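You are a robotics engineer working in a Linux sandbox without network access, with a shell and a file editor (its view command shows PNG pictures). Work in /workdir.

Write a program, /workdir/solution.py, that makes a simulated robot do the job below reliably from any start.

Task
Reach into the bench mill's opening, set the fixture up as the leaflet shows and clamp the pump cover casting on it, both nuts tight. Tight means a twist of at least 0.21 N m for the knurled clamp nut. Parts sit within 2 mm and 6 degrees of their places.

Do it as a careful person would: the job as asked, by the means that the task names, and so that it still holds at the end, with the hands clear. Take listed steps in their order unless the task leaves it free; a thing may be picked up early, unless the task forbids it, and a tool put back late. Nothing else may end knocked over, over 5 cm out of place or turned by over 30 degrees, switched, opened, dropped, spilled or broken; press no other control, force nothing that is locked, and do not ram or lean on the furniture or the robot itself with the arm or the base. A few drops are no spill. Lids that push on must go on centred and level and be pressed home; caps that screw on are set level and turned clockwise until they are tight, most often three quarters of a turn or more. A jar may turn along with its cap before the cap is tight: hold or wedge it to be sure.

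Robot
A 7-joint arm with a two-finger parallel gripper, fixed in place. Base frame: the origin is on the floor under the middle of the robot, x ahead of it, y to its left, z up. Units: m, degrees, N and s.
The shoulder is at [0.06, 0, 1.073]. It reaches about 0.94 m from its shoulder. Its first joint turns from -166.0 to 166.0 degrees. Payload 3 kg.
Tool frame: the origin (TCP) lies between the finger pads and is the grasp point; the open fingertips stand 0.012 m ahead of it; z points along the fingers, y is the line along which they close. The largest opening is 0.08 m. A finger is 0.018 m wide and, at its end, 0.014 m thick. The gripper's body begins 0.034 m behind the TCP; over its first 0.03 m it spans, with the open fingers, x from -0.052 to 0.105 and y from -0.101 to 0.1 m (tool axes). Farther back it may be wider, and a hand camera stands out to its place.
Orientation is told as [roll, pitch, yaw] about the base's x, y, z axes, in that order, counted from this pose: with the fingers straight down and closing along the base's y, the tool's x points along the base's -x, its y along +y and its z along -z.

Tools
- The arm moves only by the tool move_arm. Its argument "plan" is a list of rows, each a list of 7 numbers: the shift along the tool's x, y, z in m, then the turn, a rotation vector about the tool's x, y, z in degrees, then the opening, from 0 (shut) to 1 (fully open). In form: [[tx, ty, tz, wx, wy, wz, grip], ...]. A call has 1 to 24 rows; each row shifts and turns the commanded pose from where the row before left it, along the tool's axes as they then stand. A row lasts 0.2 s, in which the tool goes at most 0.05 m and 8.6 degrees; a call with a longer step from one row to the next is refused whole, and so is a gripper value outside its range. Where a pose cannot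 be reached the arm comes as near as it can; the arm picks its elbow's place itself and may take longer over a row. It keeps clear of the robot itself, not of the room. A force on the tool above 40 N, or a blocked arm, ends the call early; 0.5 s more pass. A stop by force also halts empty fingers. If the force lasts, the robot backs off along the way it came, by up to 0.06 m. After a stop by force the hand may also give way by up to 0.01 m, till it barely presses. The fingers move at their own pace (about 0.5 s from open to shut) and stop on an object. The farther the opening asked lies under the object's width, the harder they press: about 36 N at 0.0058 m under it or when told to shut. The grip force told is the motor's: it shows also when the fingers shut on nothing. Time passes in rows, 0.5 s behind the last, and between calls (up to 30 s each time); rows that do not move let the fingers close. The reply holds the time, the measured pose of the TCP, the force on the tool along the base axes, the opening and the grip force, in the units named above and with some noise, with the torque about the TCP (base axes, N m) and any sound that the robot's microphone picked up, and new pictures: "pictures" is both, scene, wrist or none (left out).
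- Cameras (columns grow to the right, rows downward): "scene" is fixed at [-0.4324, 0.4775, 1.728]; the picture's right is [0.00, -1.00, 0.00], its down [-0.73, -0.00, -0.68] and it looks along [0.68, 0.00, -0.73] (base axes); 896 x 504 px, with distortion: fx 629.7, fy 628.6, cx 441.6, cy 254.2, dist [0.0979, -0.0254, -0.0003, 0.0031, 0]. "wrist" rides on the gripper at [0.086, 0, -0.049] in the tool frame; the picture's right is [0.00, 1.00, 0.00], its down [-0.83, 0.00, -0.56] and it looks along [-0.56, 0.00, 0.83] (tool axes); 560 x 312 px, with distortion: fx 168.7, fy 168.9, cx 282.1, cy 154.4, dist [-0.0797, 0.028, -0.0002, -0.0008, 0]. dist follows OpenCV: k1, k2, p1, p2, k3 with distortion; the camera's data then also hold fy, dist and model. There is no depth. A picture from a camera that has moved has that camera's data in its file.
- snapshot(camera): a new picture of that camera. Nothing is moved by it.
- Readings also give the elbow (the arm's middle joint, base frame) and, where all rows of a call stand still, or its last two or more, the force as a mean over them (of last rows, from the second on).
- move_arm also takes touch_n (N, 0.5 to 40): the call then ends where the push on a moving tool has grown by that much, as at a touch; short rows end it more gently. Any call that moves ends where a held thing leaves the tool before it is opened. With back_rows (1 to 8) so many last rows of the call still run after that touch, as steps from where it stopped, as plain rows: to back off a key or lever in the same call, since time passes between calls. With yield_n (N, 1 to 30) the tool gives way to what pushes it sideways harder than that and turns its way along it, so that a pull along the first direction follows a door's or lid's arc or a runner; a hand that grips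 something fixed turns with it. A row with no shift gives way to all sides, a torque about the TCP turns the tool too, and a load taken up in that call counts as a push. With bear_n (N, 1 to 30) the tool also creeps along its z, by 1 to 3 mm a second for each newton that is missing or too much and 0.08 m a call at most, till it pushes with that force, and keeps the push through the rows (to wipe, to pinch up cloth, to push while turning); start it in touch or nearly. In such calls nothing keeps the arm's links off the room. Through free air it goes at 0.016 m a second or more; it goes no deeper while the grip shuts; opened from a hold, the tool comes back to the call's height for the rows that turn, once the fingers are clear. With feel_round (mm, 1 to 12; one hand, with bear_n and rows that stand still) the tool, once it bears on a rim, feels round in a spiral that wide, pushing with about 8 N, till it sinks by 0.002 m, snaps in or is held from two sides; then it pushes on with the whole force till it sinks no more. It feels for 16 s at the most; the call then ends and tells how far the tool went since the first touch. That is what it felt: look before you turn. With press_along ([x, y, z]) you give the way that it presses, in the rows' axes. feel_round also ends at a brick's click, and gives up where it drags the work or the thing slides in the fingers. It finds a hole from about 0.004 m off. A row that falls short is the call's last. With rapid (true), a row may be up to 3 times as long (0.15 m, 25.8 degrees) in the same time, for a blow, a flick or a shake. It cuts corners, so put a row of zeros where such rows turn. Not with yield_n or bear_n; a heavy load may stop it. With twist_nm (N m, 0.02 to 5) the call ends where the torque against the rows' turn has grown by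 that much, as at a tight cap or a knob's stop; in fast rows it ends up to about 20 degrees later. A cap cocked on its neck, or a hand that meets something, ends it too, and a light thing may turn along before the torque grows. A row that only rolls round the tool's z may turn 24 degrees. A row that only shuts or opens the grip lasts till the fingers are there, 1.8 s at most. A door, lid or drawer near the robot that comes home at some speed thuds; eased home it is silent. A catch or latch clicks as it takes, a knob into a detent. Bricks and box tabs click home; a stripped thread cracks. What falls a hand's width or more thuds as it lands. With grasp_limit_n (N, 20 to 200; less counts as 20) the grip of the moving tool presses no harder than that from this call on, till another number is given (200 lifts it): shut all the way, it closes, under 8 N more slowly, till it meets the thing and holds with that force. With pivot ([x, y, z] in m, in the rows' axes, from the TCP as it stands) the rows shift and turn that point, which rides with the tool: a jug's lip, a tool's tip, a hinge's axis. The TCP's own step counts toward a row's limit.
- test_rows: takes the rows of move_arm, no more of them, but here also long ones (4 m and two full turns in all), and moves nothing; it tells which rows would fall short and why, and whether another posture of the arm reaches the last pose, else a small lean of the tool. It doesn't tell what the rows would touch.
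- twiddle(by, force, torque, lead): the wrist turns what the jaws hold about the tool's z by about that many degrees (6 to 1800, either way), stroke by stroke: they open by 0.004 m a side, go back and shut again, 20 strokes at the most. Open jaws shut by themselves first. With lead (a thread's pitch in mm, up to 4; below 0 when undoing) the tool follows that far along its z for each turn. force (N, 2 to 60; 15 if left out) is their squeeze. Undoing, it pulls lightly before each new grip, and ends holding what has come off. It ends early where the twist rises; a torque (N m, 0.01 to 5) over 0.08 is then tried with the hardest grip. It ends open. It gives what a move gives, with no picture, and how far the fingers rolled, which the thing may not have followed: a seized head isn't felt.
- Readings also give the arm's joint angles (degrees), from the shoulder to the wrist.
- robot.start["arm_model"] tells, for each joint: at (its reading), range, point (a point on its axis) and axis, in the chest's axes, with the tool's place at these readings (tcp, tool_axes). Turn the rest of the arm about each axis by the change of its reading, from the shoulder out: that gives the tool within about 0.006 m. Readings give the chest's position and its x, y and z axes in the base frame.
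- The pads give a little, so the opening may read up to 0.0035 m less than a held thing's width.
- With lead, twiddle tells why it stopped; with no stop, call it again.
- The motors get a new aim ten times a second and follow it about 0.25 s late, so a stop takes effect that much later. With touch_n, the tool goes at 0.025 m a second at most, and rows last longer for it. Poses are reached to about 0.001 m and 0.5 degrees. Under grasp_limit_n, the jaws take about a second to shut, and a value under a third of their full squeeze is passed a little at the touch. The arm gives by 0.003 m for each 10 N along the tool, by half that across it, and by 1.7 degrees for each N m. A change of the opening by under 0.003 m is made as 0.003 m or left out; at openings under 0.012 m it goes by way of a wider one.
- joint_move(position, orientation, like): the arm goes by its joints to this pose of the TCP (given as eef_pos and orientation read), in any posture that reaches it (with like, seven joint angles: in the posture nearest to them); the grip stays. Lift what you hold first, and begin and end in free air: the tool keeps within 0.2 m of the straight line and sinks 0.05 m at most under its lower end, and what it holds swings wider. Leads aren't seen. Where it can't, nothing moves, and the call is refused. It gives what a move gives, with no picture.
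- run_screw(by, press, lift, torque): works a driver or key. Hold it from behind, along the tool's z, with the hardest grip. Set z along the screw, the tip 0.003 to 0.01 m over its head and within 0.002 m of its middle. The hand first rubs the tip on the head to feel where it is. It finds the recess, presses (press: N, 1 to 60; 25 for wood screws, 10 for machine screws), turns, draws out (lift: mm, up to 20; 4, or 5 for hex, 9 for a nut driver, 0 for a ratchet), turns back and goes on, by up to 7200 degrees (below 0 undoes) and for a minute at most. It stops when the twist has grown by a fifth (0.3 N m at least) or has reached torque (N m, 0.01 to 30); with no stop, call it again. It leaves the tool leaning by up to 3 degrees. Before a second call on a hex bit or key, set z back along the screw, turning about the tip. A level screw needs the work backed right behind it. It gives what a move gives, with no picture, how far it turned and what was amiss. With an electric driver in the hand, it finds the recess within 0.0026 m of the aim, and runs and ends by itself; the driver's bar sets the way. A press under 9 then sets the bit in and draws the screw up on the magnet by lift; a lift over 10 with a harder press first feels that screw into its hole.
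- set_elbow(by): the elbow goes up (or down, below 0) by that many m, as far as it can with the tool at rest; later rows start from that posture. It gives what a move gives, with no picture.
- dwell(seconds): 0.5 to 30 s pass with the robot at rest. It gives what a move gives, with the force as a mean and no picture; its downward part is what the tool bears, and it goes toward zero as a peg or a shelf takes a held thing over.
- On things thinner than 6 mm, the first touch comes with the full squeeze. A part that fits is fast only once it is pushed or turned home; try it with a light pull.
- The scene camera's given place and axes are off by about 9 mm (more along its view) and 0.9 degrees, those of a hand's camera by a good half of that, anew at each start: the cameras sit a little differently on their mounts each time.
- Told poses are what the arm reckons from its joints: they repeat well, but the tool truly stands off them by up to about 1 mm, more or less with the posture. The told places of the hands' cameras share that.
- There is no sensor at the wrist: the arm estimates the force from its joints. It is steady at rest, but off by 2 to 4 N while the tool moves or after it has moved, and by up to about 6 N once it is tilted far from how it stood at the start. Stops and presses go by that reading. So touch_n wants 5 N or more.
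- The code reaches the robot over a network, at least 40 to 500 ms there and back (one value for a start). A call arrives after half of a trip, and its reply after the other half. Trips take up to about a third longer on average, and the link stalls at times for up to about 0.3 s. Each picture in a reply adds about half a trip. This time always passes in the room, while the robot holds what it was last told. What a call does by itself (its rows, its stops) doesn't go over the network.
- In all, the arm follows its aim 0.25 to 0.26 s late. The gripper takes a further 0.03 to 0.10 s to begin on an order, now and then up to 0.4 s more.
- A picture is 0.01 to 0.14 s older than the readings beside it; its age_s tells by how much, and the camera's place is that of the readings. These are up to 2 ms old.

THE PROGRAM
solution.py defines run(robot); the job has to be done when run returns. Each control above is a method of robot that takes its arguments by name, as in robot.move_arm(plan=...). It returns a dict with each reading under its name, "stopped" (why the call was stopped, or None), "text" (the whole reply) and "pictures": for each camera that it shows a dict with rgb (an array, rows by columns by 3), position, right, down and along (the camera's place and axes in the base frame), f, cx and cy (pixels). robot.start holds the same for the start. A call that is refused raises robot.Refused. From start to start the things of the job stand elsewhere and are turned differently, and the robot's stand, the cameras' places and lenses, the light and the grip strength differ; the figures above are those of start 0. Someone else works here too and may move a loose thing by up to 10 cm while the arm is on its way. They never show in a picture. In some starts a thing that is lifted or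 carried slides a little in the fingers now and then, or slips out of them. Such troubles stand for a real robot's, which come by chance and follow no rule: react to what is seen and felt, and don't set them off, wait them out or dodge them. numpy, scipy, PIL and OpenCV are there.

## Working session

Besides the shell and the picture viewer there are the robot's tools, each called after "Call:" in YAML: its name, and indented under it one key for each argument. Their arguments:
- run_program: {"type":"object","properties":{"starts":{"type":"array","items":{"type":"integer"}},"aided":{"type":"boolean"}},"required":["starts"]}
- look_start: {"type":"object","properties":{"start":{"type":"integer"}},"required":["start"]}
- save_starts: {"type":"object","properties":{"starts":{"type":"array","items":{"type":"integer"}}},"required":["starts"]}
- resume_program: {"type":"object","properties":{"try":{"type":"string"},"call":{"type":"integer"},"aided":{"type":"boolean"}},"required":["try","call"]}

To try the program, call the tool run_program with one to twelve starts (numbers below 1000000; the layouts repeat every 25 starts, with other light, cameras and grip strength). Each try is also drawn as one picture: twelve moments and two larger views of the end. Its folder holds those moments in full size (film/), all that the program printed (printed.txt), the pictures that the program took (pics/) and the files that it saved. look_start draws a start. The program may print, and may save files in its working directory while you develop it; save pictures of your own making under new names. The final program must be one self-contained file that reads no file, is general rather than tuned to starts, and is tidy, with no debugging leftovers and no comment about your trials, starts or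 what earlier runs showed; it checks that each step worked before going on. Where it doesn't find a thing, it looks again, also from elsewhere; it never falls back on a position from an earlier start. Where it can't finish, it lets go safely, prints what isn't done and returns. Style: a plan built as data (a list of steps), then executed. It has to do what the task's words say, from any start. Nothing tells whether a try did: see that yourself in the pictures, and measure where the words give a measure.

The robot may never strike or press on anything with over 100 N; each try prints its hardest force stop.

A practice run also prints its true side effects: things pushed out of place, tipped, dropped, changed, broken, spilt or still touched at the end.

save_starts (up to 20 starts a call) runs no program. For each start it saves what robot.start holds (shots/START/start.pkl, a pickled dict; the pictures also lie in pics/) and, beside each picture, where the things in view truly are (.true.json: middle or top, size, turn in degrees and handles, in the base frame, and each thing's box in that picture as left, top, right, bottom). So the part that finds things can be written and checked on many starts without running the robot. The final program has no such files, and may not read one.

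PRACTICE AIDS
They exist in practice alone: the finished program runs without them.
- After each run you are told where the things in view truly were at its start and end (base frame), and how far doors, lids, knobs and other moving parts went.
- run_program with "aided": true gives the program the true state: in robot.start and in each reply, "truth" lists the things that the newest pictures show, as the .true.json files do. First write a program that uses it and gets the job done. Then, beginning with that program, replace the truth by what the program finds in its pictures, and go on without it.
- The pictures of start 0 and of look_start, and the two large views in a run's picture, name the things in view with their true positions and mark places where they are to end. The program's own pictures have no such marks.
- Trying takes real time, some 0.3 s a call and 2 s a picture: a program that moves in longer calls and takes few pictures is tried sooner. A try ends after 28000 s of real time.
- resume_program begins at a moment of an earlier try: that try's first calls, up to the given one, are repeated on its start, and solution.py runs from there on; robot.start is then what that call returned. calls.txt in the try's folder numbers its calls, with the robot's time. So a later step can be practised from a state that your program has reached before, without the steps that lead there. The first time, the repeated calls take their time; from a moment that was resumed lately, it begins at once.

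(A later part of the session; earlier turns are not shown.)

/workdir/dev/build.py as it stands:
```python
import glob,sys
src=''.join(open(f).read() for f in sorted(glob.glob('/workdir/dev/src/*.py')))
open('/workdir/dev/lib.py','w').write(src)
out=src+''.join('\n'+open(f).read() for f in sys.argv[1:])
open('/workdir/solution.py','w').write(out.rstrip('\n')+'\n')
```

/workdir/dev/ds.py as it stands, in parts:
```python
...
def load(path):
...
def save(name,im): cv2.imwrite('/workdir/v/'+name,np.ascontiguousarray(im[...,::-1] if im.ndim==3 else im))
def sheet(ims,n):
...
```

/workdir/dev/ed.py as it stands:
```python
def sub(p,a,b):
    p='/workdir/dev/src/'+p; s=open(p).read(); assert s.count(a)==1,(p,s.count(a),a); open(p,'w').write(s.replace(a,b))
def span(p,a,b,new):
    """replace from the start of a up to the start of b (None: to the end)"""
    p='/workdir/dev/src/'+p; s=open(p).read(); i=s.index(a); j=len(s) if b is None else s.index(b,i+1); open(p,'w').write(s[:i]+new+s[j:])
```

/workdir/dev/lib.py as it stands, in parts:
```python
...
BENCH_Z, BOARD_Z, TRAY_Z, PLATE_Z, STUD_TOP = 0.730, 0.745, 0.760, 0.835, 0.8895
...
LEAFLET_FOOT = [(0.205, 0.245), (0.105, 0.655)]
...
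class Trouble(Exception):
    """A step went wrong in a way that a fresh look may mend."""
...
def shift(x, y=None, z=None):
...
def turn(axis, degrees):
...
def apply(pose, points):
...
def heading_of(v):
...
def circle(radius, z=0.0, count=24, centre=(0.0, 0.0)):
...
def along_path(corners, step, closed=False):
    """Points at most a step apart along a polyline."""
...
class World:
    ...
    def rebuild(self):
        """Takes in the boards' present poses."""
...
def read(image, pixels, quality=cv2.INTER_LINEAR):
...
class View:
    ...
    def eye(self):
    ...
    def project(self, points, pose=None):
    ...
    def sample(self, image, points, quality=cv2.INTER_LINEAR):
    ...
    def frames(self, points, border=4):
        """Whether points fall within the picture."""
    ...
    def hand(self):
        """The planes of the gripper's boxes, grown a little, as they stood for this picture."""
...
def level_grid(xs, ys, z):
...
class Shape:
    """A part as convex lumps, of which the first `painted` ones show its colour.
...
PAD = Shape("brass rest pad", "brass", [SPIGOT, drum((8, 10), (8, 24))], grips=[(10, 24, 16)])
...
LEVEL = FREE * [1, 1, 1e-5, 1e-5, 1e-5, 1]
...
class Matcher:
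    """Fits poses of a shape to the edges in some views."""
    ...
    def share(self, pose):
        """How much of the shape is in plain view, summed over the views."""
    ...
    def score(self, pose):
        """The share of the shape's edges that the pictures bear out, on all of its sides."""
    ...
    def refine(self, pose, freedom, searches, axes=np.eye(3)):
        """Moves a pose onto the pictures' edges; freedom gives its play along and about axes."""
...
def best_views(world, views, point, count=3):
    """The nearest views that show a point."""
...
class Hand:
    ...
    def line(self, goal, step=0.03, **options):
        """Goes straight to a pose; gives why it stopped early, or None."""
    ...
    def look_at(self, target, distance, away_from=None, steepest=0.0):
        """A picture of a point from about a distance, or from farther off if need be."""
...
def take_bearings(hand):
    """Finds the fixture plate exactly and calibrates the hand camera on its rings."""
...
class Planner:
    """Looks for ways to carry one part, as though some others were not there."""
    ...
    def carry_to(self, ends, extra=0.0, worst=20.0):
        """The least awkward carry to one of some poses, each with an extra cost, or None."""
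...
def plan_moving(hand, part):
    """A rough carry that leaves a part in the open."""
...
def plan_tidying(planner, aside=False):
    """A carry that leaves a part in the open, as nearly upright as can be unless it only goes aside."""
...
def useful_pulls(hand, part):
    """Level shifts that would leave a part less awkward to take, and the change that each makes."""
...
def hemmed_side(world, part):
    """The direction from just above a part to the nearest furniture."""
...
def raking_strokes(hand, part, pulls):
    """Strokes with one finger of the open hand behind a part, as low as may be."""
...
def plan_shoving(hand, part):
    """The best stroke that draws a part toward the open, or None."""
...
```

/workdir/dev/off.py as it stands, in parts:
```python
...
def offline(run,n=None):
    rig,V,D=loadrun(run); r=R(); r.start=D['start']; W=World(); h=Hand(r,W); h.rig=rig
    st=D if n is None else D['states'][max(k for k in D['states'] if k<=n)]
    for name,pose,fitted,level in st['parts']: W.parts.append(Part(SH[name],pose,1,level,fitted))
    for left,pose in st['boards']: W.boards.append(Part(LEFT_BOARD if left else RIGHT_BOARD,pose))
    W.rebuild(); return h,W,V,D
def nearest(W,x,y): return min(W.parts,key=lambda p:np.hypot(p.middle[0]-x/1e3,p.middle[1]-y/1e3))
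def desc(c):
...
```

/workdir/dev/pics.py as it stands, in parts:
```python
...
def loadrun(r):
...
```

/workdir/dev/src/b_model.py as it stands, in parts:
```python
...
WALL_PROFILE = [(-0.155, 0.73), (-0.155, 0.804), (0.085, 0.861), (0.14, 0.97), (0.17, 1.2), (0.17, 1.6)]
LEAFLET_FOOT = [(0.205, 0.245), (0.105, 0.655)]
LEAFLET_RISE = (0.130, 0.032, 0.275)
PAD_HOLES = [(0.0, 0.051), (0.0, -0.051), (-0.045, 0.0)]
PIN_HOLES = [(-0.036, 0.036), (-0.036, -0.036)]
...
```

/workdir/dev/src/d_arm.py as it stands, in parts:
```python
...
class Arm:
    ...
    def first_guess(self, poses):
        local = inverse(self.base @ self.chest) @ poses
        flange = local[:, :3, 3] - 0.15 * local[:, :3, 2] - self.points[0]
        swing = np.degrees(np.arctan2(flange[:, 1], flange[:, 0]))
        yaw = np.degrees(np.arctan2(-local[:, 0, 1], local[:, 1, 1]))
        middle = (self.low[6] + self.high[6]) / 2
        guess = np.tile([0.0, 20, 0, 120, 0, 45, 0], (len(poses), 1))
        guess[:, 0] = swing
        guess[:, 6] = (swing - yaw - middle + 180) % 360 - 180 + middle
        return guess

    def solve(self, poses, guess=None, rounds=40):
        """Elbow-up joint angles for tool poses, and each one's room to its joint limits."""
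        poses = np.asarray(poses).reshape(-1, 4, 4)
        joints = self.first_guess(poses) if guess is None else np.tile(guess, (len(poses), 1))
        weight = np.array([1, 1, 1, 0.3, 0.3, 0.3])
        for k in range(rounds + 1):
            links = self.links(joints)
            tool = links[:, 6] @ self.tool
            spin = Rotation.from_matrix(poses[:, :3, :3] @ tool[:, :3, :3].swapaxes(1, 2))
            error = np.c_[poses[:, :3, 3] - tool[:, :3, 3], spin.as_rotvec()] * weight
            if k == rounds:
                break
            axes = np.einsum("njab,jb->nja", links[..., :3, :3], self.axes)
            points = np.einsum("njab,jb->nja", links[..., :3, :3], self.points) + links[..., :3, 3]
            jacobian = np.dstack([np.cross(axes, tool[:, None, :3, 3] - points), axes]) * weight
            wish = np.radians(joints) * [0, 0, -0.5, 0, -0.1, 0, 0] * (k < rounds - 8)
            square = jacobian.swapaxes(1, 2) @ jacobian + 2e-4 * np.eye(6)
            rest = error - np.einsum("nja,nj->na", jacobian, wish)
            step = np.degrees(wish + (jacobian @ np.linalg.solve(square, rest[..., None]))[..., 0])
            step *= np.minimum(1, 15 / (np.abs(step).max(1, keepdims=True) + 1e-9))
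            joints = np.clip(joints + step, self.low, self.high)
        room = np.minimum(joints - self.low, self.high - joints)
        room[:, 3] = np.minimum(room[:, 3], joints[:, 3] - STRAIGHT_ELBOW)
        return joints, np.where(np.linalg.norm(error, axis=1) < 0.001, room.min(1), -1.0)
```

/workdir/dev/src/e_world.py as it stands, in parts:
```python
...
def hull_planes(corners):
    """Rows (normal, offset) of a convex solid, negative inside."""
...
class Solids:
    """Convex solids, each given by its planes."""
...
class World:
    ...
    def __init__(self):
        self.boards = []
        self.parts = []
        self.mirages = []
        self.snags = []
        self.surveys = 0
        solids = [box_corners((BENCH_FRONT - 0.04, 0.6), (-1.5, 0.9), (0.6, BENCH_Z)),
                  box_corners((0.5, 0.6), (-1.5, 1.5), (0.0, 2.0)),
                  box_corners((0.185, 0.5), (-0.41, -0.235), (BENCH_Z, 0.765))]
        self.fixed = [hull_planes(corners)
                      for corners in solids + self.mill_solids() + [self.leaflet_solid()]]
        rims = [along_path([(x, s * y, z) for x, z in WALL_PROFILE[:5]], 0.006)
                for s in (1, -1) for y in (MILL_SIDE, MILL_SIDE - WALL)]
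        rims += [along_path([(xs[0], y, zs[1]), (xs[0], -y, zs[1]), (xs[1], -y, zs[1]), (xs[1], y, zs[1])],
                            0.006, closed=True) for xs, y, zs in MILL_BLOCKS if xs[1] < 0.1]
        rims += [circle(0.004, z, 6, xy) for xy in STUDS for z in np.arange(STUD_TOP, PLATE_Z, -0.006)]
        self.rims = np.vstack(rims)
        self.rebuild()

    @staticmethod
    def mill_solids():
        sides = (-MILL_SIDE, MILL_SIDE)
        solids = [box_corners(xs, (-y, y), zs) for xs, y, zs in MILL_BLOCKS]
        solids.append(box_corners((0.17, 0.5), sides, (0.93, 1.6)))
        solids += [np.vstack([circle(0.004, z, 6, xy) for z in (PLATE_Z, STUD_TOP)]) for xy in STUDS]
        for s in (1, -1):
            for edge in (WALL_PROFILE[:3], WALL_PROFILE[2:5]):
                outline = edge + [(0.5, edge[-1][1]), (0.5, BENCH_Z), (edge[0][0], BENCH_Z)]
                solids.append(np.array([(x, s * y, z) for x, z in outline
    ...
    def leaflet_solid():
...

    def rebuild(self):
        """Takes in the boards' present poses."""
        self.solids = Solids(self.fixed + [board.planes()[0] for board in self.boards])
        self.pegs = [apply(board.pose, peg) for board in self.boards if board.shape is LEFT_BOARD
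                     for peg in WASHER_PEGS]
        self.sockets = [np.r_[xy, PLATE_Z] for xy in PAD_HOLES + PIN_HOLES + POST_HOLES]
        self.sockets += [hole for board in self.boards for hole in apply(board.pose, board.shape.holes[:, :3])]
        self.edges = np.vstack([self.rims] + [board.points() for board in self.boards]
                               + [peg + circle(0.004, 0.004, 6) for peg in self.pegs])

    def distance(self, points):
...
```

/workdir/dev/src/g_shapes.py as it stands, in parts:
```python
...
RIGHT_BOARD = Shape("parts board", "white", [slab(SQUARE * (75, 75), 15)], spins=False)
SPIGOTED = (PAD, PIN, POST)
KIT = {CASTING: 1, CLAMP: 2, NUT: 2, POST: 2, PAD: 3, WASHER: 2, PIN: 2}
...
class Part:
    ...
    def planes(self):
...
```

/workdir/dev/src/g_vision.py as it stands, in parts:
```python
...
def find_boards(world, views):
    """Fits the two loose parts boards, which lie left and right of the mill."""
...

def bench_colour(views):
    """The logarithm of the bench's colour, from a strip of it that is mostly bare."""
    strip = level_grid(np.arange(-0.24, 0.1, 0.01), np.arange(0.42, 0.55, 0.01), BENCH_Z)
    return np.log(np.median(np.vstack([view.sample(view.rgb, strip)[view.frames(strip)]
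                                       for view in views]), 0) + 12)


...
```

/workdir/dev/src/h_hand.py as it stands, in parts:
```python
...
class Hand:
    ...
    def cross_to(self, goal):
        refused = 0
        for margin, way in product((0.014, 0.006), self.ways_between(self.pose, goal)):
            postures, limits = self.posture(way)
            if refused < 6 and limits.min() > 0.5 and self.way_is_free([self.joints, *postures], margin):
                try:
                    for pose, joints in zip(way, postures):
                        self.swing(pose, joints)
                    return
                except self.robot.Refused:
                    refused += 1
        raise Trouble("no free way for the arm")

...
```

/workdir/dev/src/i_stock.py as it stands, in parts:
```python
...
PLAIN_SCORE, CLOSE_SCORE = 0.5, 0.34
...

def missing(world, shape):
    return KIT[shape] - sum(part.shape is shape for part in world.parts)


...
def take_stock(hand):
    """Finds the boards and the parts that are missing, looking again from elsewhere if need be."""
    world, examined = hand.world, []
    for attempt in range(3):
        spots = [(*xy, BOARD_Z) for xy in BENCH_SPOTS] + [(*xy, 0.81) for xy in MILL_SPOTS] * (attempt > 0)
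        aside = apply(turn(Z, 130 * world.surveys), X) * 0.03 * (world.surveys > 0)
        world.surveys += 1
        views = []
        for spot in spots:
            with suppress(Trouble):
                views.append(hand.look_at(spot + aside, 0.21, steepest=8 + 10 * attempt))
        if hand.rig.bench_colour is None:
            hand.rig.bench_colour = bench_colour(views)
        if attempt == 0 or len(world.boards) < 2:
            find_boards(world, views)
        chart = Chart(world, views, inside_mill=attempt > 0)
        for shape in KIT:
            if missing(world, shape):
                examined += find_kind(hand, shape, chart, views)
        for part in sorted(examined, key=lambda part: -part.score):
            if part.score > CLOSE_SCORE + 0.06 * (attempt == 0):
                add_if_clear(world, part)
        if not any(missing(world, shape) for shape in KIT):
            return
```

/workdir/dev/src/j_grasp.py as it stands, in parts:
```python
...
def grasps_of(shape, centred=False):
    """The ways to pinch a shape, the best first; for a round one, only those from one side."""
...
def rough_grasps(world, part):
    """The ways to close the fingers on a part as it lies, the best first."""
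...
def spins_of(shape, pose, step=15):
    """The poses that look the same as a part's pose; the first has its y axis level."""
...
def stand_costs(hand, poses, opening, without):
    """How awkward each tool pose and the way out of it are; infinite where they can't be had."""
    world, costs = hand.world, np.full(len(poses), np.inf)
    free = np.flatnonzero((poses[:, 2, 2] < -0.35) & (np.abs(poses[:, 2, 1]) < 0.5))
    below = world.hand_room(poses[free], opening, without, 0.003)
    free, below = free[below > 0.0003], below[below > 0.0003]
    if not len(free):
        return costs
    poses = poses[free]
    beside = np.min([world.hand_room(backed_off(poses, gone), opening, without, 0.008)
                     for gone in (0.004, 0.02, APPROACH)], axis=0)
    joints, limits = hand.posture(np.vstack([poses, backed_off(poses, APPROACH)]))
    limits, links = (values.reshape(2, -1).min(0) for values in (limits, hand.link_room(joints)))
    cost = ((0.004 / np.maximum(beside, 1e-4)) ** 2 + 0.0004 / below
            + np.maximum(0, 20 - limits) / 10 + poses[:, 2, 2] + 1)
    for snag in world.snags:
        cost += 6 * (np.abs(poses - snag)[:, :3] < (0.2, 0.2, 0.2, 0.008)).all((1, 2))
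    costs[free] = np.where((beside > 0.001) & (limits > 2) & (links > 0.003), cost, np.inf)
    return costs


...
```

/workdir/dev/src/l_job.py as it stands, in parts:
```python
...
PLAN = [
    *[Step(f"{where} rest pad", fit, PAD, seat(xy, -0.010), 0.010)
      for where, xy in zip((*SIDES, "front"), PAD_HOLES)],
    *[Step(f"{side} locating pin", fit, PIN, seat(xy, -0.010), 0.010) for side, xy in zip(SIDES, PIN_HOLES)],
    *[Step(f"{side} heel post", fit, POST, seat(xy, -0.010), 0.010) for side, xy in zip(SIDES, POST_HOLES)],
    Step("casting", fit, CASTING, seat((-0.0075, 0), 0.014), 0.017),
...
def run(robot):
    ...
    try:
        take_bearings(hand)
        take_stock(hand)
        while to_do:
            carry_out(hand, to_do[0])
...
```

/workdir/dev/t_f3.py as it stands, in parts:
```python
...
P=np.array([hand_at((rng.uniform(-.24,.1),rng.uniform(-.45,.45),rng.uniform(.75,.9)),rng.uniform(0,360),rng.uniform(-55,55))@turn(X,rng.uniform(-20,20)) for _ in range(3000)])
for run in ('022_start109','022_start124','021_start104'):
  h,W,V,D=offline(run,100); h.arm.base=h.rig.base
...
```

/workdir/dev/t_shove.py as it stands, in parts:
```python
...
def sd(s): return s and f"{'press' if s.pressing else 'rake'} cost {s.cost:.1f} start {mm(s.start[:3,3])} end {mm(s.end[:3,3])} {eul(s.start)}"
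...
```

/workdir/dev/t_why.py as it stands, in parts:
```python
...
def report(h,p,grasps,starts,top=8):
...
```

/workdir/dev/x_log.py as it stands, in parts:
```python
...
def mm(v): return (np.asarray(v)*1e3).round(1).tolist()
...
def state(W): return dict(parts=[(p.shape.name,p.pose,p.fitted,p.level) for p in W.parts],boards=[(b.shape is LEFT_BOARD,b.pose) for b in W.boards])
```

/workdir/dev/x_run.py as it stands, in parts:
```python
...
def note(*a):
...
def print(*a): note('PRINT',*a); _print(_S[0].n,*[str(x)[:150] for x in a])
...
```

```bash
cd /workdir/dev; python - <<'EOF'
from ed import *
span('d_arm.py','        swing = np.degrees(np.arctan2(flange','    def solve','''        swing = np.arctan2(flange[:, 1], flange[:, 0])
        yaw = np.arctan2(-local[:, 0, 1], local[:, 1, 1])
        x, y, z = local[:, :3, 2].T
        outward, across = x * np.cos(swing) + y * np.sin(swing), y * np.cos(swing) - x * np.sin(swing)
        roll = np.arctan2(across, np.maximum(-0.766 * outward - 0.643 * z, 0.2))
        middle = (self.low[6] + self.high[6]) / 2
        guess = np.tile([0.0, 20, 0, 120, 0, 45, 0], (len(poses), 1))
        guess[:, 0], guess[:, 4] = np.degrees([swing, roll])
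        guess[:, 6] = (np.degrees(swing - yaw - 0.8 * roll) - middle + 180) % 360 - 180 + middle
        return guess

''')
sub('d_arm.py','def solve(self, poses, guess=None, rounds=40):','def solve(self, poses, rounds=40):')
sub('d_arm.py','joints = self.first_guess(poses) if guess is None else np.tile(guess, (len(poses), 1))','joints = self.first_guess(poses)')
sub('h_hand.py','''        raise Trouble("no free way for the arm")''','''        self.world.snags.append(goal)
        raise Trouble("no free way for the arm")''')
sub('j_grasp.py','cost += 6 * (np.abs(poses - snag)[:, :3] < (0.2, 0.2, 0.2, 0.008)).all((1, 2))','cost += 6 * (np.abs(poses - snag)[:, :3] < np.c_[np.full((3, 3), 0.2), (0.01, 0.01, 0.06)]).all((1, 2))')
EOF
python build.py x_log.py x_run.py; cat > t_g.py <<'EOF'
from t_shove import *
h,W,V,D=offline('022_start124',135); h.arm.base=h.rig.base
p=[q for q in W.parts if not q.fitted and q.shape is PAD][0]
print(mm(p.middle),mm(h.arm.shoulder))
G=grasps_of(PAD); report(h,p,G,spins_of(PAD,p.pose),5)
G=rough_grasps(W,p); print(' rough',len(G)); report(h,p,G,[p.pose],5)
print([(mm(a[:2]),round(float(b),1)) for a,b in useful_pulls(h,p)[:8]])
print(sd(plan_shoving(h,p)))
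EOF
python t_g.py; python pics.py 022_start124 118 120; ./lg 022_start124 112 124
```

```text
[164, 233, 742] [-566, -45, 1073]
29496 ok 12504 free 0 reach 5675 both 0 links 0
   [161, 235, 757] [0, -30, -31] below -3.8 beside -3.8 lim 34 36 link 1 [30, 62, -9, 75, -34, 32, 85]
   [161, 235, 757] [0, 30, 149] below -3.8 beside -3.8 lim 37 43 link 1 [30, 62, -9, 75, -34, 32, -95]
   [161, 235, 759] [0, -30, -31] below -3.8 beside -3.8 lim 34 36 link 3 [30, 62, -9, 75, -34, 32, 85]
   [161, 235, 759] [0, 30, 149] below -3.8 beside -3.8 lim 37 43 link 3 [30, 62, -9, 75, -34, 32, -95]
   [161, 235, 755] [0, 30, 149] below -4.0 beside -3.8 lim 37 43 link -1 [30, 62, -9, 75, -34, 31, -95]
 rough 726
726 ok 726 free 0 reach 355 both 0 links 0
   [162, 235, 754] [22, -17, -110] below -4.4 beside -4.1 lim 0 1 link 2 [29, 69, -6, 58, -28, 53, -209]
   [160, 234, 766] [0, -34, -20] below -4.7 beside -4.7 lim 36 38 link -1 [31, 59, -12, 80, -41, 22, 83]
   [160, 234, 766] [0, 34, 160] below -4.7 beside -4.7 lim 40 45 link -1 [31, 59, -12, 80, -41, 22, -97]
   [163, 236, 754] [-22, 17, 60] below -4.2 beside -4.8 lim 20 31 link 6 [29, 74, -5, 48, -25, 62, -23]
   [161, 235, 766] [0, -34, -30] below -4.8 beside -4.8 lim 28 30 link 4 [31, 61, -10, 77, -41, 30, 91]
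[([-74, 31], -1.4), ([-67, 44], -1.2), ([-78, -16], -1.2), ([-80, 0], -1.1), ([-78, 16], -1.0), ([-57, 57], -1.0), ([-44, 67], -0.8), ([-49, -10], -0.7)]
None
   # seat brass rest pad 0.7 0.97 2.1
   # STEP front rest pad cpu 31.06
113 J p=[-71.8,-52.4,980.1] o=[-1.0,-0.6,75.5] F=[1.5,0.0,-0.9] gap=27.7 
114 J p=[-99.7,139.1,1010.1] o=[-0.1,0.0,-0.0] F=[1.9,0.7,0.0] gap=27.7 
115 J p=[27.9,330.7,979.5] o=[0.0,34.0,140.3] F=[3.5,1.5,0.4] gap=27.7 
116 J p=[97.7,295.8,788.8] o=[0.0,34.1,139.8] F=[1.9,0.6,1.5] gap=27.7 
118 J p=[97.6,295.5,807.7] o=[0.0,34.0,139.9] F=[1.8,0.1,1.0] gap=27.7 
119 J p=[-99.7,291.3,851.4] o=[-0.1,-0.1,-0.0] F=[0.7,0.1,-0.4] gap=27.7 
120 J p=[127.6,287.4,833.3] o=[0.1,-14.9,-60.0] F=[1.8,-0.3,0.5] gap=27.7 
121 J p=[127.2,287.2,814.0] o=[0.2,-15.0,-59.9] F=[2.0,0.2,0.9] gap=27.7 
   # plan brass rest pad [164.01,233.44,742.0] 0.0 0.65 None
   # tidy None None None None None None
   # PRINT front rest pad: no way was found to take the brass rest pad
123 {plan: 1} p=[127.1,287.1,813.7] o=[0.2,-14.9,-59.9] F=[1.8,0.0,0.3] gap=27.7 
124 {plan: 6,touch_n: 15} p=[127.1,287.0,843.2] o=[0.2,-14.9,-59.9] F=[1.7,0.2,-0.5] gap=27.7 
```

View /workdir/v/a.png

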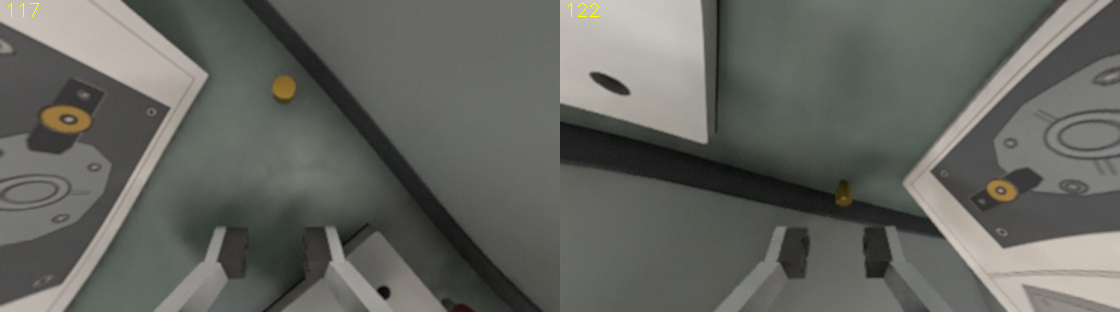

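Call:
look_start:
  start: 24

```text
time: 0.0
eef_pos: [0.4311, -0.2428, 1.1764]
orientation: [0.0, 0.0, -0.1]
force: [0.0, 0.0, 0.0]
moment: [0.0, 0.0, 0.0]
finger_gap: 0.08
gripper_force: 0.2
joint angles: [-14.6, -22.1, -15.9, 125.3, -6.1, 76.1, -27.8]
elbow: [0.011, -0.01, 1.3961]
chest position: [0.0001, -0.0001, 1.073]
chest axes: [[1.0, 0.0, 0.0], [0.0, 1.0, 0.0], [0.0, 0.0, 1.0]]
pictures: runs/023_start24/pics/000_scene.png, runs/023_start24/pics/000_wrist.png
```

View /workdir/runs/023_start24/pics/000_scene.png

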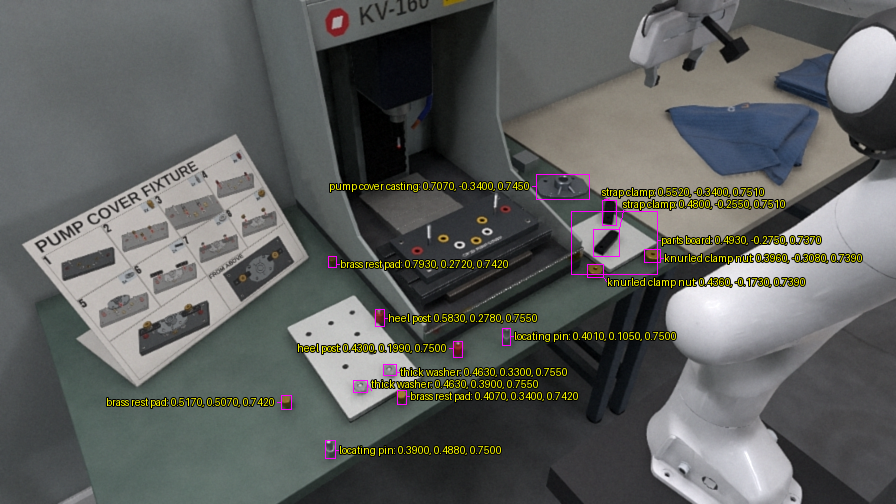

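```bash
cd /workdir/dev; cat pics.py; sed -n 1,75p src/f_camera.py | grep -n "def \|class "; python - <<'EOF'
import json,glob
for s in (0,4,9,24):
    t=json.load(open(glob.glob(f'/workdir/shots/{s}/pics/*scene.true.json')[0]))
    t=t if isinstance(t,list) else t.get('things',t)
    print(s,sorted(set(x['name'] for x in t)))
EOF
```

```text
"""pics.py RUN n n n ... : sheet of the snapshots with those call numbers"""
import sys,glob; from ds import *
def loadrun(r):
    r=glob.glob(f'/workdir/runs/{r}*')[0]; D=pickle.load(open(r+'/log.pkl','rb')); rig=Rig(*D['rig']); V={}
    for n,p,t,o in D['pics']:
        v=View(p,rig,p['rgb'].shape[1]<800); v.opening=o; v.truth=t; V[n]=v
    return rig,V,D
if __name__=='__main__':
    rig,V,D=loadrun(sys.argv[1]); ims=[]
    for a in sys.argv[2:]:
        n=min(V,key=lambda k:abs(k-int(a))); im=u8(V[n].rgb).copy(); cv2.putText(im,str(n),(4,16),0,0.6,(255,255,0),1); ims.append(im)
    save('a.png',sheet(ims,2 if len(ims)<5 else 3))
3:def read(image, pixels, quality=cv2.INTER_LINEAR):
8:def ramp(values, zero, one):
12:class View:
15:    def __init__(self, picture, rig, on_hand=True):
28:    def pose(self):
32:    def eye(self):
36:    def tool(self):
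39:    def project(self, points, pose=None):
51:    def rays(self, pixels):
58:    def on_level(self, pixels, z):
62:    def sample(self, image, points, quality=cv2.INTER_LINEAR):
65:    def frames(self, points, border=4):
72:    def hand(self):
0 ['brass rest pad', 'heel post', 'knurled clamp nut', 'locating pin', 'pump cover casting', 'strap clamp', 'thick washer']
4 ['brass rest pad', 'heel post', 'knurled clamp nut', 'locating pin', 'pump cover casting', 'strap clamp', 'thick washer']
9 ['brass rest pad', 'heel post', 'knurled clamp nut', 'locating pin', 'parts board', 'pump cover casting', 'strap clamp', 'thick washer']
24 ['brass rest pad', 'heel post', 'knurled clamp nut', 'locating pin', 'parts board', 'pump cover casting', 'strap clamp', 'thick washer']
```

```bash
cd /workdir/dev; cat > t_leaf.py <<'EOF'
from off import *
import glob
runs=[r.split('/')[-1] for r in sorted(glob.glob('/workdir/runs/02[12]_start1*'))]
ims=[]
for run in runs:
    try: rig,V,D=loadrun(run)
    except Exception as e: continue
    tgt=np.array([0.2,0.27,0.74])
    vs=[v for v in V.values() if v.on_hand and v.frames(tgt,30)] if hasattr(list(V.values())[0],'on_hand') else [v for v in V.values() if v.rgb.shape[1]<800 and v.frames(tgt,30)]
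    vs=[v for v in vs if v.eye[1]>0.22]
    v=min(vs,key=lambda v:np.linalg.norm(v.eye-tgt))
    g=level_grid(np.arange(0.06,0.28,0.001),np.arange(0.19,0.41,0.001),BENCH_Z)
    im=u8(v.sample(v.rgb,g))[::-1,::-1].copy()
    f=lambda x,y:(int(219-(y-0.19)*1e3),int(219-(x-0.06)*1e3))
    cv2.line(im,f(*LEAFLET_FOOT[0]),f(*LEAFLET_FOOT[1]),(255,0,0),1); cv2.putText(im,run[-3:],(4,210),0,0.5,(255,255,0),1)
    ims.append(im); del V,D
save('a.png',sheet(ims,6)); print(len(ims))
EOF
python t_leaf.py
```

```text
16
```

View /workdir/v/a.png

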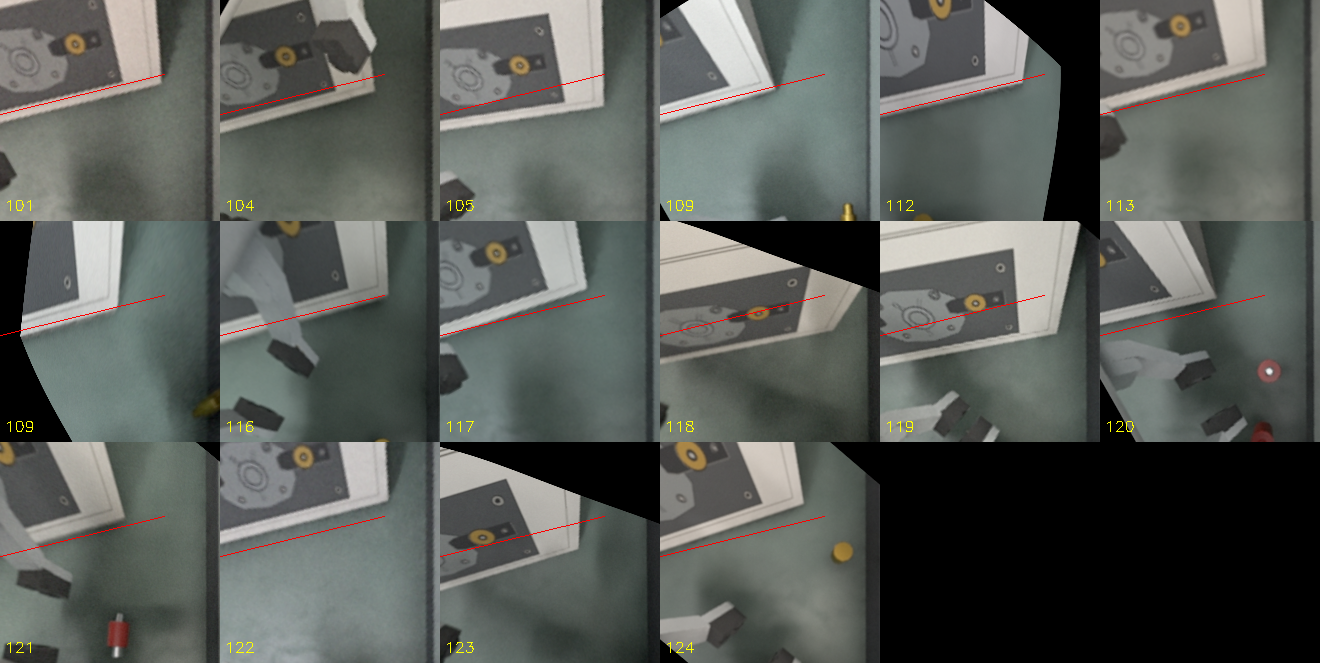

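```bash
cd /workdir/dev; cat > t_leaf2.py <<'EOF'
from off import *
import glob
def mk(lean,w=0.42,hgt=0.297):
    a=np.radians(lean)
    c=np.array([(s*np.sin(a)+t,y,s*np.cos(a)) for s in (0,hgt) for y in (0,w) for t in (0,0.002)])
    return Shape('leaflet','white',[c],spins=False)
ims=[]
for run in sys.argv[1:]:
    h,W,V,D=offline(run); W.fixed=W.fixed[:-1]; W.rebuild()
    vs=[v for n,v in V.items() if v.rgb.shape[1]<800]
    tgt=np.array([0.2,0.28,0.78])
    vs=best_views(W,[v for v in vs if v.frames(tgt,30)],tgt,5)
    for lean in (18,22,26,30,34):
        S=mk(lean); m=Matcher(W,S,vs)
        ps=[m.refine(shift(x,y,BENCH_Z)@turn(Z,yaw),LEVEL,[0.03,0.02,0.008,0.003,0.0]) for x,y,yaw in product((0.18,0.21),(0.245,0.28),(14,))]
        p=max(ps,key=m.score); print(run,lean,round(m.score(p),2),mm(p[:3,3]),round(heading_of(p[:3,0]),1),round(m.share(p),2))
        if lean==26:
            for v in vs[:3]:
                im=u8(v.rgb).copy()
                for q in v.project(apply(p,S.edges[:,0]))[v.frames(apply(p,S.edges[:,0]))]: cv2.circle(im,tuple(np.int32(q.round())),1,(255,0,0),-1)
                ims.append(im)
    del V,D
save('a.png',sheet(ims,3))
EOF
python t_leaf2.py 022_start124 022_start120 022_start119
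```

```text
022_start124 18 0.68 [218, 268, 730] 18.4 0.97
022_start124 22 0.72 [218, 267, 730] 18.3 0.97
022_start124 26 0.79 [219, 267, 730] 18.4 0.95
022_start124 30 0.82 [219, 266, 730] 18.3 0.92
022_start124 34 0.84 [219, 266, 730] 18.3 0.87
022_start120 18 0.27 [203, 290, 730] 12.1 0.33
022_start120 22 0.37 [203, 291, 730] 11.8 0.33
022_start120 26 0.43 [203, 292, 730] 12.1 0.34
022_start120 30 0.5 [203, 293, 730] 13.0 0.34
022_start120 34 0.47 [204, 294, 730] 13.9 0.35
022_start119 18 0.56 [167, 240, 730] 10.4 1.08
022_start119 22 0.6 [167, 237, 730] 10.4 1.11
022_start119 26 0.75 [168, 235, 730] 10.5 1.16
022_start119 30 0.93 [168, 233, 730] 10.4 1.16
022_start119 34 0.74 [168, 231, 730] 10.4 1.13
```

View /workdir/v/a.png

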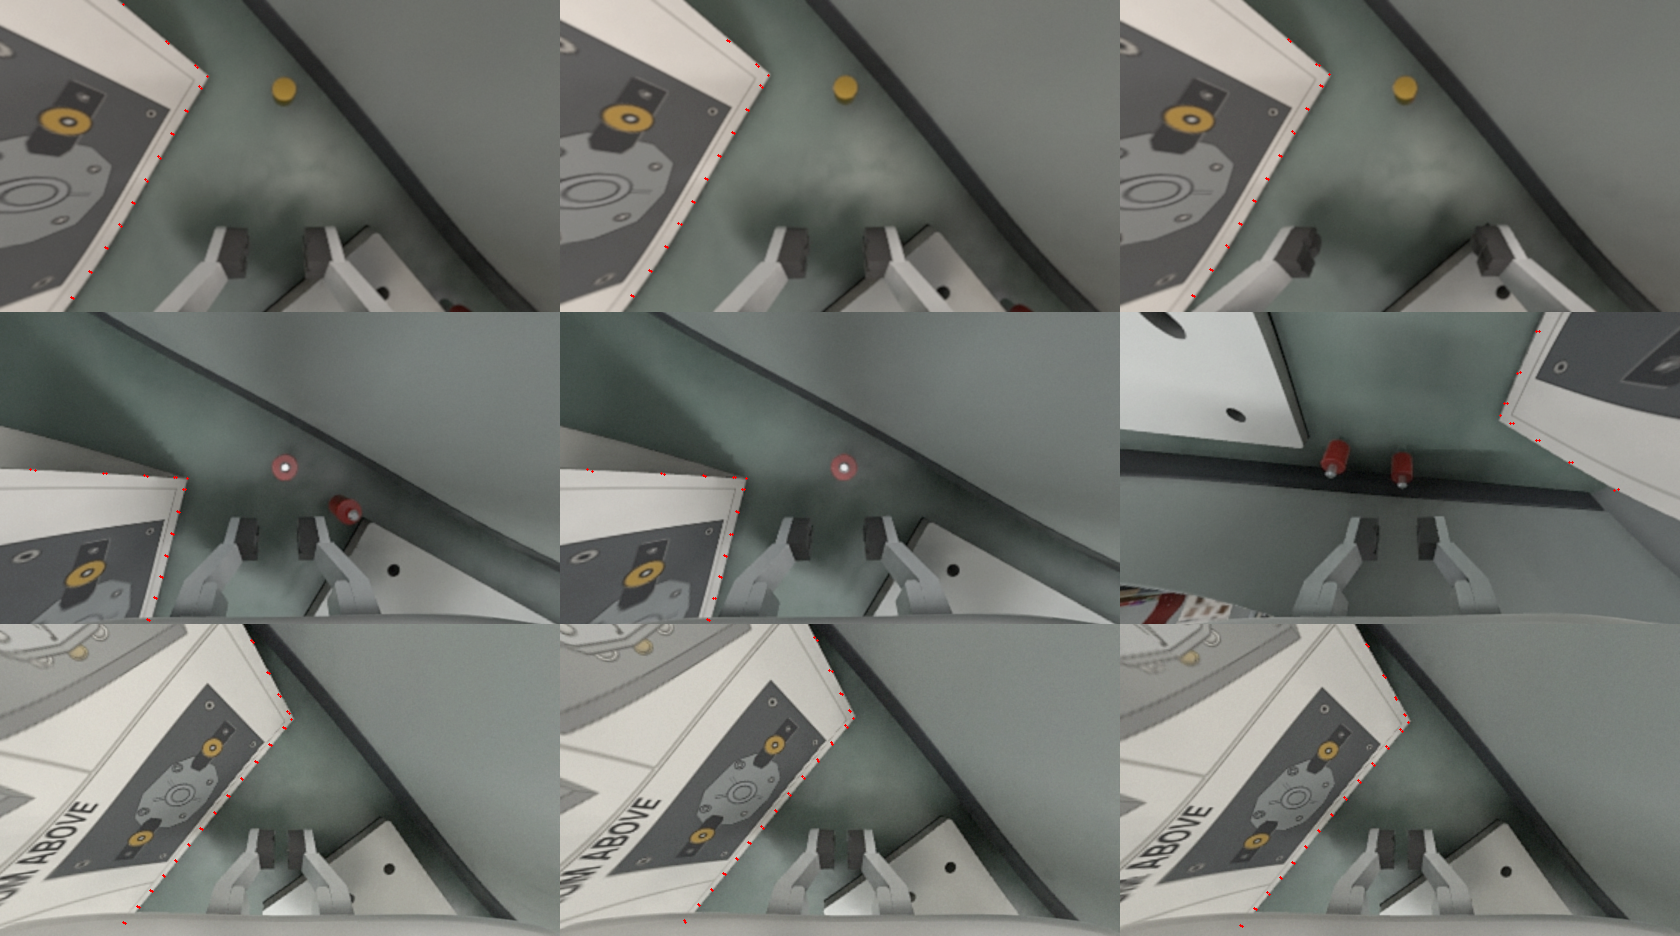

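```bash
cd /workdir/dev; python - <<'EOF'
from ed import *
sub('b_model.py','''LEAFLET_FOOT = [(0.205, 0.245), (0.105, 0.655)]
LEAFLET_RISE = (0.130, 0.032, 0.275)
''','''# The leaflet's stand: the nearest that its lower right corner gets, its heading, and its face.
LEAFLET_CORNER, LEAFLET_HEADING = (0.165, 0.230, BENCH_Z), 14
LEAFLET_FACE = np.array([(0, 0, 0), (0.150, 0, 0.260), (0.150, 0.42, 0.260), (0, 0.42, 0)])
''')
sub('e_world.py','''        self.boards = []
        self.parts = []''','''        self.boards = []
        self.leaflets = [shift(LEAFLET_CORNER) @ turn(Z, LEAFLET_HEADING)]
        self.parts = []''')
sub('e_world.py','''        self.fixed = [hull_planes(corners)
                      for corners in solids + self.mill_solids() + [self.leaflet_solid()]]
''','''        self.fixed = [hull_planes(corners) for corners in solids + self.mill_solids()]
''')
span('e_world.py','    @staticmethod\n    def leaflet_solid','        self.pegs = [','''    def rebuild(self):
        """Takes in the present poses of the boards and the leaflet."""
        faces = [apply(pose, LEAFLET_FACE - (0.004, 0.002, 0)) for pose in self.leaflets]
        stands = [hull_planes(np.vstack([face, face[[0, 3]] + 2 * (face[1] - face[0]) * (1, 1, 0)]))
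                  for face in faces]
        self.solids = Solids(self.fixed + stands + [board.planes()[0] for board in self.boards])
''')
sub('e_world.py','''                               + [peg + circle(0.004, 0.004, 6) for peg in self.pegs])''','''                               + [peg + circle(0.004, 0.004, 6) for peg in self.pegs]
                               + [along_path(face[:2], 0.006) for face in faces])''')
sub('g_shapes.py','''SPIGOTED = (PAD''','''LEAFLET = Shape("leaflet", "white", [np.vstack([LEAFLET_FACE, LEAFLET_FACE + 0.002 * X])], spins=False)
SPIGOTED = (PAD''')
sub('g_vision.py','''def bench_colour(views):''','''def find_leaflet(world, views):
    """Fits the leaflet on its stand, which the arm has to keep clear of."""
    believed, world.leaflets = world.leaflets, []
    world.rebuild()
    nearest = shift(LEAFLET_CORNER) @ turn(Z, LEAFLET_HEADING)
    matcher = Matcher(world, LEAFLET, best_views(world, views, apply(nearest, (0.04, 0.04, 0.03)), 4))
    pose = max((matcher.refine(shift(x, y, 0) @ nearest, LEVEL, [0.02, 0.008, 0.003, 0.0])
                for x, y in product((0.01, 0.03, 0.05), repeat=2)), key=matcher.score)
    world.leaflets = [pose] if matcher.score(pose) > 0.4 else believed
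    world.rebuild()


def bench_colour(views):''')
sub('i_stock.py','''            find_boards(world, views)
''','''            find_boards(world, views)
            find_leaflet(world, views)
''')
EOF
grep -n "def state" -A6 x_log.py; python - <<'EOF'
import re
s=open('/workdir/dev/x_log.py').read(); print(s)
EOF
```

```text
41:def state(W): return dict(parts=[(p.shape.name,p.pose,p.fitted,p.level) for p in W.parts],boards=[(b.shape is LEFT_BOARD,b.pose) for b in W.boards])
import pickle,time as _t
class Spy:
    """dev: logs calls, keeps the truth and the pictures"""
    def __init__(s,robot):
        s.r=robot; s.f=open('calls.log','w'); s.n=0; s.truth={}; s.last_truth=[]; s.hand=None; s.pics=[]; s.start=robot.start; s.Refused=robot.Refused; s.t0=_t.process_time(); s.time=0
    def say(s,*a):
        s.f.write(f'   # '+' '.join(str(x) for x in a)+'\n'); s.f.flush()
    def __getattr__(s,k):
        fn=getattr(s.r,k)
        def call(**kw):
            s.n+=1
            try: r=fn(**kw)
            except s.r.Refused as e:
                s.f.write(f'{s.n} {k} REFUSED {str(e)[:200]}\n'); raise
            if r.get('truth'): s.last_truth=r['truth']
            if k=='snapshot':
                s.pics.append((s.n,r['pictures'][kw['camera']],r.get('truth'),s.hand.opening if s.hand else 0.08)); s.f.write(f'{s.n} snap\n')
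            else:
                b=s.hand.rig.base if s.hand else np.eye(4); s.time=r['time']
                a={x:(len(y) if x=='plan' else y) for x,y in kw.items() if x not in('position','orientation','like')}
                R=b[:3,:3]@Rotation.from_euler('xyz',r['orientation'],degrees=True).as_matrix(); e=Rotation.from_matrix(R).as_euler('xyz',degrees=True)
                s.f.write(f"{s.n} {k} {a} t={r['time']:.0f} p={(apply(b,r['eef_pos'])*1e3).round(1).tolist()} o={e.round(1).tolist()} F={(b[:3,:3]@r['force']).round(1).tolist()} M={(b[:3,:3]@r['moment']).round(2).tolist()} gap={r['finger_gap']*1e3:.1f} {'STOP '+str(r['stopped']) if r['stopped'] else ''}\n")
                if k in('twiddle',) or 'feel_round' in kw or 'bear_n' in kw or 'sound' in r and r['sound']: s.f.write('      '+' | '.join(l for l in r['text'].split('\n') if not l.startswith(('time','eef','orient','force','moment','finger','gripper','joint','elbow','chest')))[:600]+'\n')
            s.f.flush()
            return r
        return call
    def dump(s,**more):
        h=s.hand
        pickle.dump(dict(pics=s.pics,rig=(h.rig.told_mount,h.rig.base,h.rig.camera_error,h.rig.bench_colour),start=s.start,**more),open('log.pkl','wb'))
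def mm(v): return (np.asarray(v)*1e3).round(1).tolist()
def resumed(robot,name):
    import glob
    D=pickle.load(open(glob.glob(f'/workdir/runs/{name}*')[0]+'/log.pkl','rb'))
    S=Spy(robot); S.start=D['start']; W=World(); h=Hand(S,W); S.hand=h
    h.rig=Rig(*D['rig']); h.reply=robot.start; h.aim=inverse(h.rig.base)@h.pose; h.grip=h.opening/0.08
    SH={s.name:s for s in KIT}
    for name,pose,fitted,level in D.get('parts',[]): W.parts.append(Part(SH[name],pose,1,level,fitted))
    for left,pose in D.get('boards',[]): W.boards.append(Part(LEFT_BOARD if left else RIGHT_BOARD,pose))
    W.rebuild()
    return S,W,h
def state(W): return dict(parts=[(p.shape.name,p.pose,p.fitted,p.level) for p in W.parts],boards=[(b.shape is LEFT_BOARD,b.pose) for b in W.boards])
```

```bash
cd /workdir/dev; python - <<'EOF'
s=open('x_log.py').read()
s=s.replace("def state(W): return dict(parts=","def state(W): return dict(leaflets=W.leaflets,parts=")
s=s.replace("    W.rebuild()\n    return S,W,h","    W.leaflets=D.get('leaflets',W.leaflets); W.rebuild()\n    return S,W,h")
open('x_log.py','w').write(s)
s=open('off.py').read()
s=s.replace("    W.rebuild(); return h,W,V,D","    W.leaflets=st.get('leaflets',W.leaflets); W.rebuild(); return h,W,V,D")
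open('off.py','w').write(s)
EOF
cat x_res.py; python build.py x_log.py x_run.py; cat > t_leaf3.py <<'EOF'
from off import *
import glob
for run in [r.split('/')[-1] for r in sorted(glob.glob('/workdir/runs/02[012]_start1*'))]:
    try: h,W,V,D=offline(run)
    except Exception as e: continue
    ns=[n for n,v in V.items() if v.rgb.shape[1]<800][5:17]
    t=time.time(); find_leaflet(W,[V[n] for n in ns]); p=W.leaflets[0]; W.leaflets=[]; W.rebuild()
    m=Matcher(W,LEAFLET,best_views(W,[V[n] for n in ns],(0.195,0.28,0.76),4))
    print(run,mm(p[:2,3]),round(heading_of(p[:3,0]),1),round(m.score(p),2),round(m.share(p),2),round(time.time()-t,1))
    del V,D
EOF
python t_leaf3.py
```

```text
def run(robot):
    import glob
    D=pickle.load(open(glob.glob(f'/workdir/runs/{RES[0]}*')[0]+'/log.pkl','rb'))
    S=Spy(robot); _S.append(S); S.states={}; S.start=D['start']; W=World(); h=Hand(S,W); W.surveys=1
    h.rig=Rig(*D['rig']); h.reply=robot.start; h.aim=inverse(h.rig.base)@h.pose; h.grip=h.opening/0.08
    st=D['states'][max(k for k in D['states'] if k<=RES[1])]; SH={s.name:s for s in KIT}
    for name,pose,fitted,level in st['parts']: W.parts.append(Part(SH[name],pose,1,level,fitted))
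    for left,pose in st['boards']: W.boards.append(Part(LEFT_BOARD if left else RIGHT_BOARD,pose))
    W.rebuild()
    try:
        k=sum(p.fitted for p in W.parts)
        for step in PLAN[k:k+RES[2]]: carry_out(h,step)
    except GiveUp as e: print('gave up',e)
    finally: S.start=D['start']; S.dump(holds=S.__dict__.get("holds"),states=S.states,**state(W))
020_start104 [190, 251] 15.1 0.48 0.31 0.1
020_start105 [175, 248] 8.7 0.46 0.32 0.1
020_start109 [165, 230] 14.0 0.0 0.2 0.1
020_start110 [218, 244] 15.0 0.57 0.7 0.2
020_start112 [195, 269] 13.3 0.54 0.7 0.2
020_start113 [165, 230] 14.0 0.01 0.45 0.2
020_start114 [177, 265] 8.3 0.5 0.54 0.2
020_start115 [165, 230] 14.0 0.0 0.23 0.1
021_start101 [196, 248] 13.2 0.59 0.45 0.3
021_start104 [190, 251] 15.2 0.49 0.31 0.1
021_start105 [175, 246] 8.5 0.84 0.56 0.2
021_start109 [165, 230] 14.0 0.0 0.22 0.1
021_start112 [195, 270] 13.3 0.56 0.7 0.2
021_start113 [165, 230] 14.0 0.01 0.44 0.2
022_start109 [165, 230] 14.0 0.01 0.38 0.2
022_start116 [165, 230] 14.0 0.0 0.22 0.1
022_start117 [165, 230] 14.0 0.0 0.23 0.1
022_start118 [174, 240] 11.3 0.49 0.35 0.1
022_start119 [165, 230] 14.0 0.07 0.19 0.1
022_start120 [204, 292] 13.0 0.5 0.43 0.2
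022_start121 [202, 283] 15.8 0.53 0.41 0.2
022_start122 [220, 248] 14.4 0.65 0.69 0.2
022_start123 [165, 230] 14.0 0.01 0.28 0.1
022_start124 [220, 268] 18.6 0.54 0.35 0.1
```

```bash
cd /workdir/dev; python - <<'EOF'
from ed import *
span('g_vision.py','def find_leaflet','def bench_colour','')
sub('i_stock.py','''            find_leaflet(world, views)
''','')
sub('i_stock.py','''def missing(world, shape):''','''def find_leaflet(hand):
    """Measures where the leaflet stands, so that the arm may come close to it."""
    world, views = hand.world, []
    (nearest,) = world.leaflets
    foot = apply(nearest, (-0.02, 0.08, 0.02))
    for _ in range(3):
        with suppress(Trouble):
            views.append(hand.look_at(foot, 0.25, away_from=foot - views[-1].eye if views else None, steepest=25))
        world.leaflets = []
        world.rebuild()
        matcher = Matcher(world, LEAFLET, views)
        pose = max((matcher.refine(shift(x, y, 0) @ nearest, LEVEL, [0.02, 0.008, 0.003, 0.0])
                    for x, y in product((0.01, 0.03, 0.05), repeat=2)), key=matcher.score)
        note("leaflet", pose[:2, 3] * 1e3, heading_of(pose[:, 0]), matcher.score(pose), matcher.share(pose))
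        found = matcher.score(pose) > PLAIN_SCORE
        world.leaflets = [pose if found else nearest]
        world.rebuild()
        if found:
            return


def missing(world, shape):''')
sub('l_job.py','''        take_bearings(hand)
''','''        take_bearings(hand)
        find_leaflet(hand)
''')
s=open('x_res.py').read(); s=s.replace("    W.rebuild()\n","    W.leaflets=st.get('leaflets',W.leaflets); W.rebuild()\n"); open('x_res.py','w').write(s)
EOF
python build.py x_log.py x_run.py; cat > t_g.py <<'EOF'
from t_shove import *
h,W,V,D=offline('022_start124',135); h.arm.base=h.rig.base
W.leaflets=[shift(0.219,0.267,BENCH_Z)@turn(Z,18.4)]; W.rebuild()
p=[q for q in W.parts if not q.fitted and q.shape is PAD][0]
print(mm(p.middle),mm(h.arm.shoulder))
G=grasps_of(PAD); report(h,p,G,spins_of(PAD,p.pose),5)
print(desc(Planner(h,p,centred=True).carry_to(spins_of(PAD,PLAN[2].seat))))
print(desc(plan_tidying(Planner(h,p))))
print(desc(plan_moving(h,p)))
print(sd(plan_shoving(h,p)))
EOF
python t_g.py
```

```text
[164, 233, 742] [-566, -45, 1073]
29496 ok 12504 free 0 reach 5675 both 0 links 0
   [159, 238, 757] [0, 20, 134] below -3.0 beside -3.0 lim 34 40 link 5 [27, 65, -5, 65, -21, 45, -95]
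   [159, 238, 755] [0, 20, 134] below -3.0 beside -3.0 lim 34 39 link 5 [27, 65, -5, 65, -21, 45, -95]
   [159, 238, 753] [0, 20, 134] below -3.0 beside -3.0 lim 33 39 link 4 [27, 66, -5, 65, -21, 45, -95]
   [159, 238, 749] [0, 20, 134] below -3.0 beside -3.0 lim 33 39 link 3 [27, 66, -5, 64, -21, 45, -94]
   [159, 238, 751] [0, 20, 134] below -3.0 beside -3.0 lim 33 39 link 4 [27, 66, -5, 65, -21, 45, -95]
None
None
None
None
```

```bash
cd /workdir/dev; cat > t_g2.py <<'EOF'
from t_shove import *
h,W,V,D=offline('022_start124',135); h.arm.base=h.rig.base
W.leaflets=[shift(0.219,0.267,BENCH_Z)@turn(Z,18.4)]; W.rebuild()
p=[q for q in W.parts if not q.fitted and q.shape is PAD][0]
print([(q.shape.name,mm(q.middle)) for q in W.parts if q.middle[1]>0.2 and q.middle[0]>-0.1],[mm(b.pose[:3,3]) for b in W.boards])
print(hemmed_side(W,p))
for pull in ((-0.05,0,0),(-0.048,0.013,0),(-0.043,0.025,0),(-0.025,0,0),(-0.08,0,0),(-0.078,0.02,0)):
    t=time.time(); S=list(raking_strokes(h,p,[(np.array(pull),-1)])); print(pull,len(S),sd(min(S,key=lambda s:s.cost,default=None)),round(time.time()-t))
EOF
python t_g2.py
```

```text
[('heel post', [-45, 238, 756]), ('brass rest pad', [164, 233, 742])] [[-81, 321, 730], [-130, -315, 730]]
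[ 0. -1.  0.]
(-0.05, 0, 0) 289 rake cost 10.6 start [133, 241, 754] end [83, 241, 751] [-6, -24, -75] 12
(-0.048, 0.013, 0) 13 rake cost inf start [133, 245, 759] end [85, 258, 759] [-3, 10, 90] 3
(-0.043, 0.025, 0) 0 None 1
(-0.025, 0, 0) 289 rake cost 10.2 start [133, 241, 758] end [108, 241, 752] [-6, -26, -75] 13
(-0.08, 0, 0) 289 rake cost inf start [133, 238, 761] end [53, 238, 761] [-6, -28, -75] 12
(-0.078, 0.02, 0) 43 rake cost inf start [134, 244, 764] end [56, 264, 764] [-6, -18, -84] 4
```

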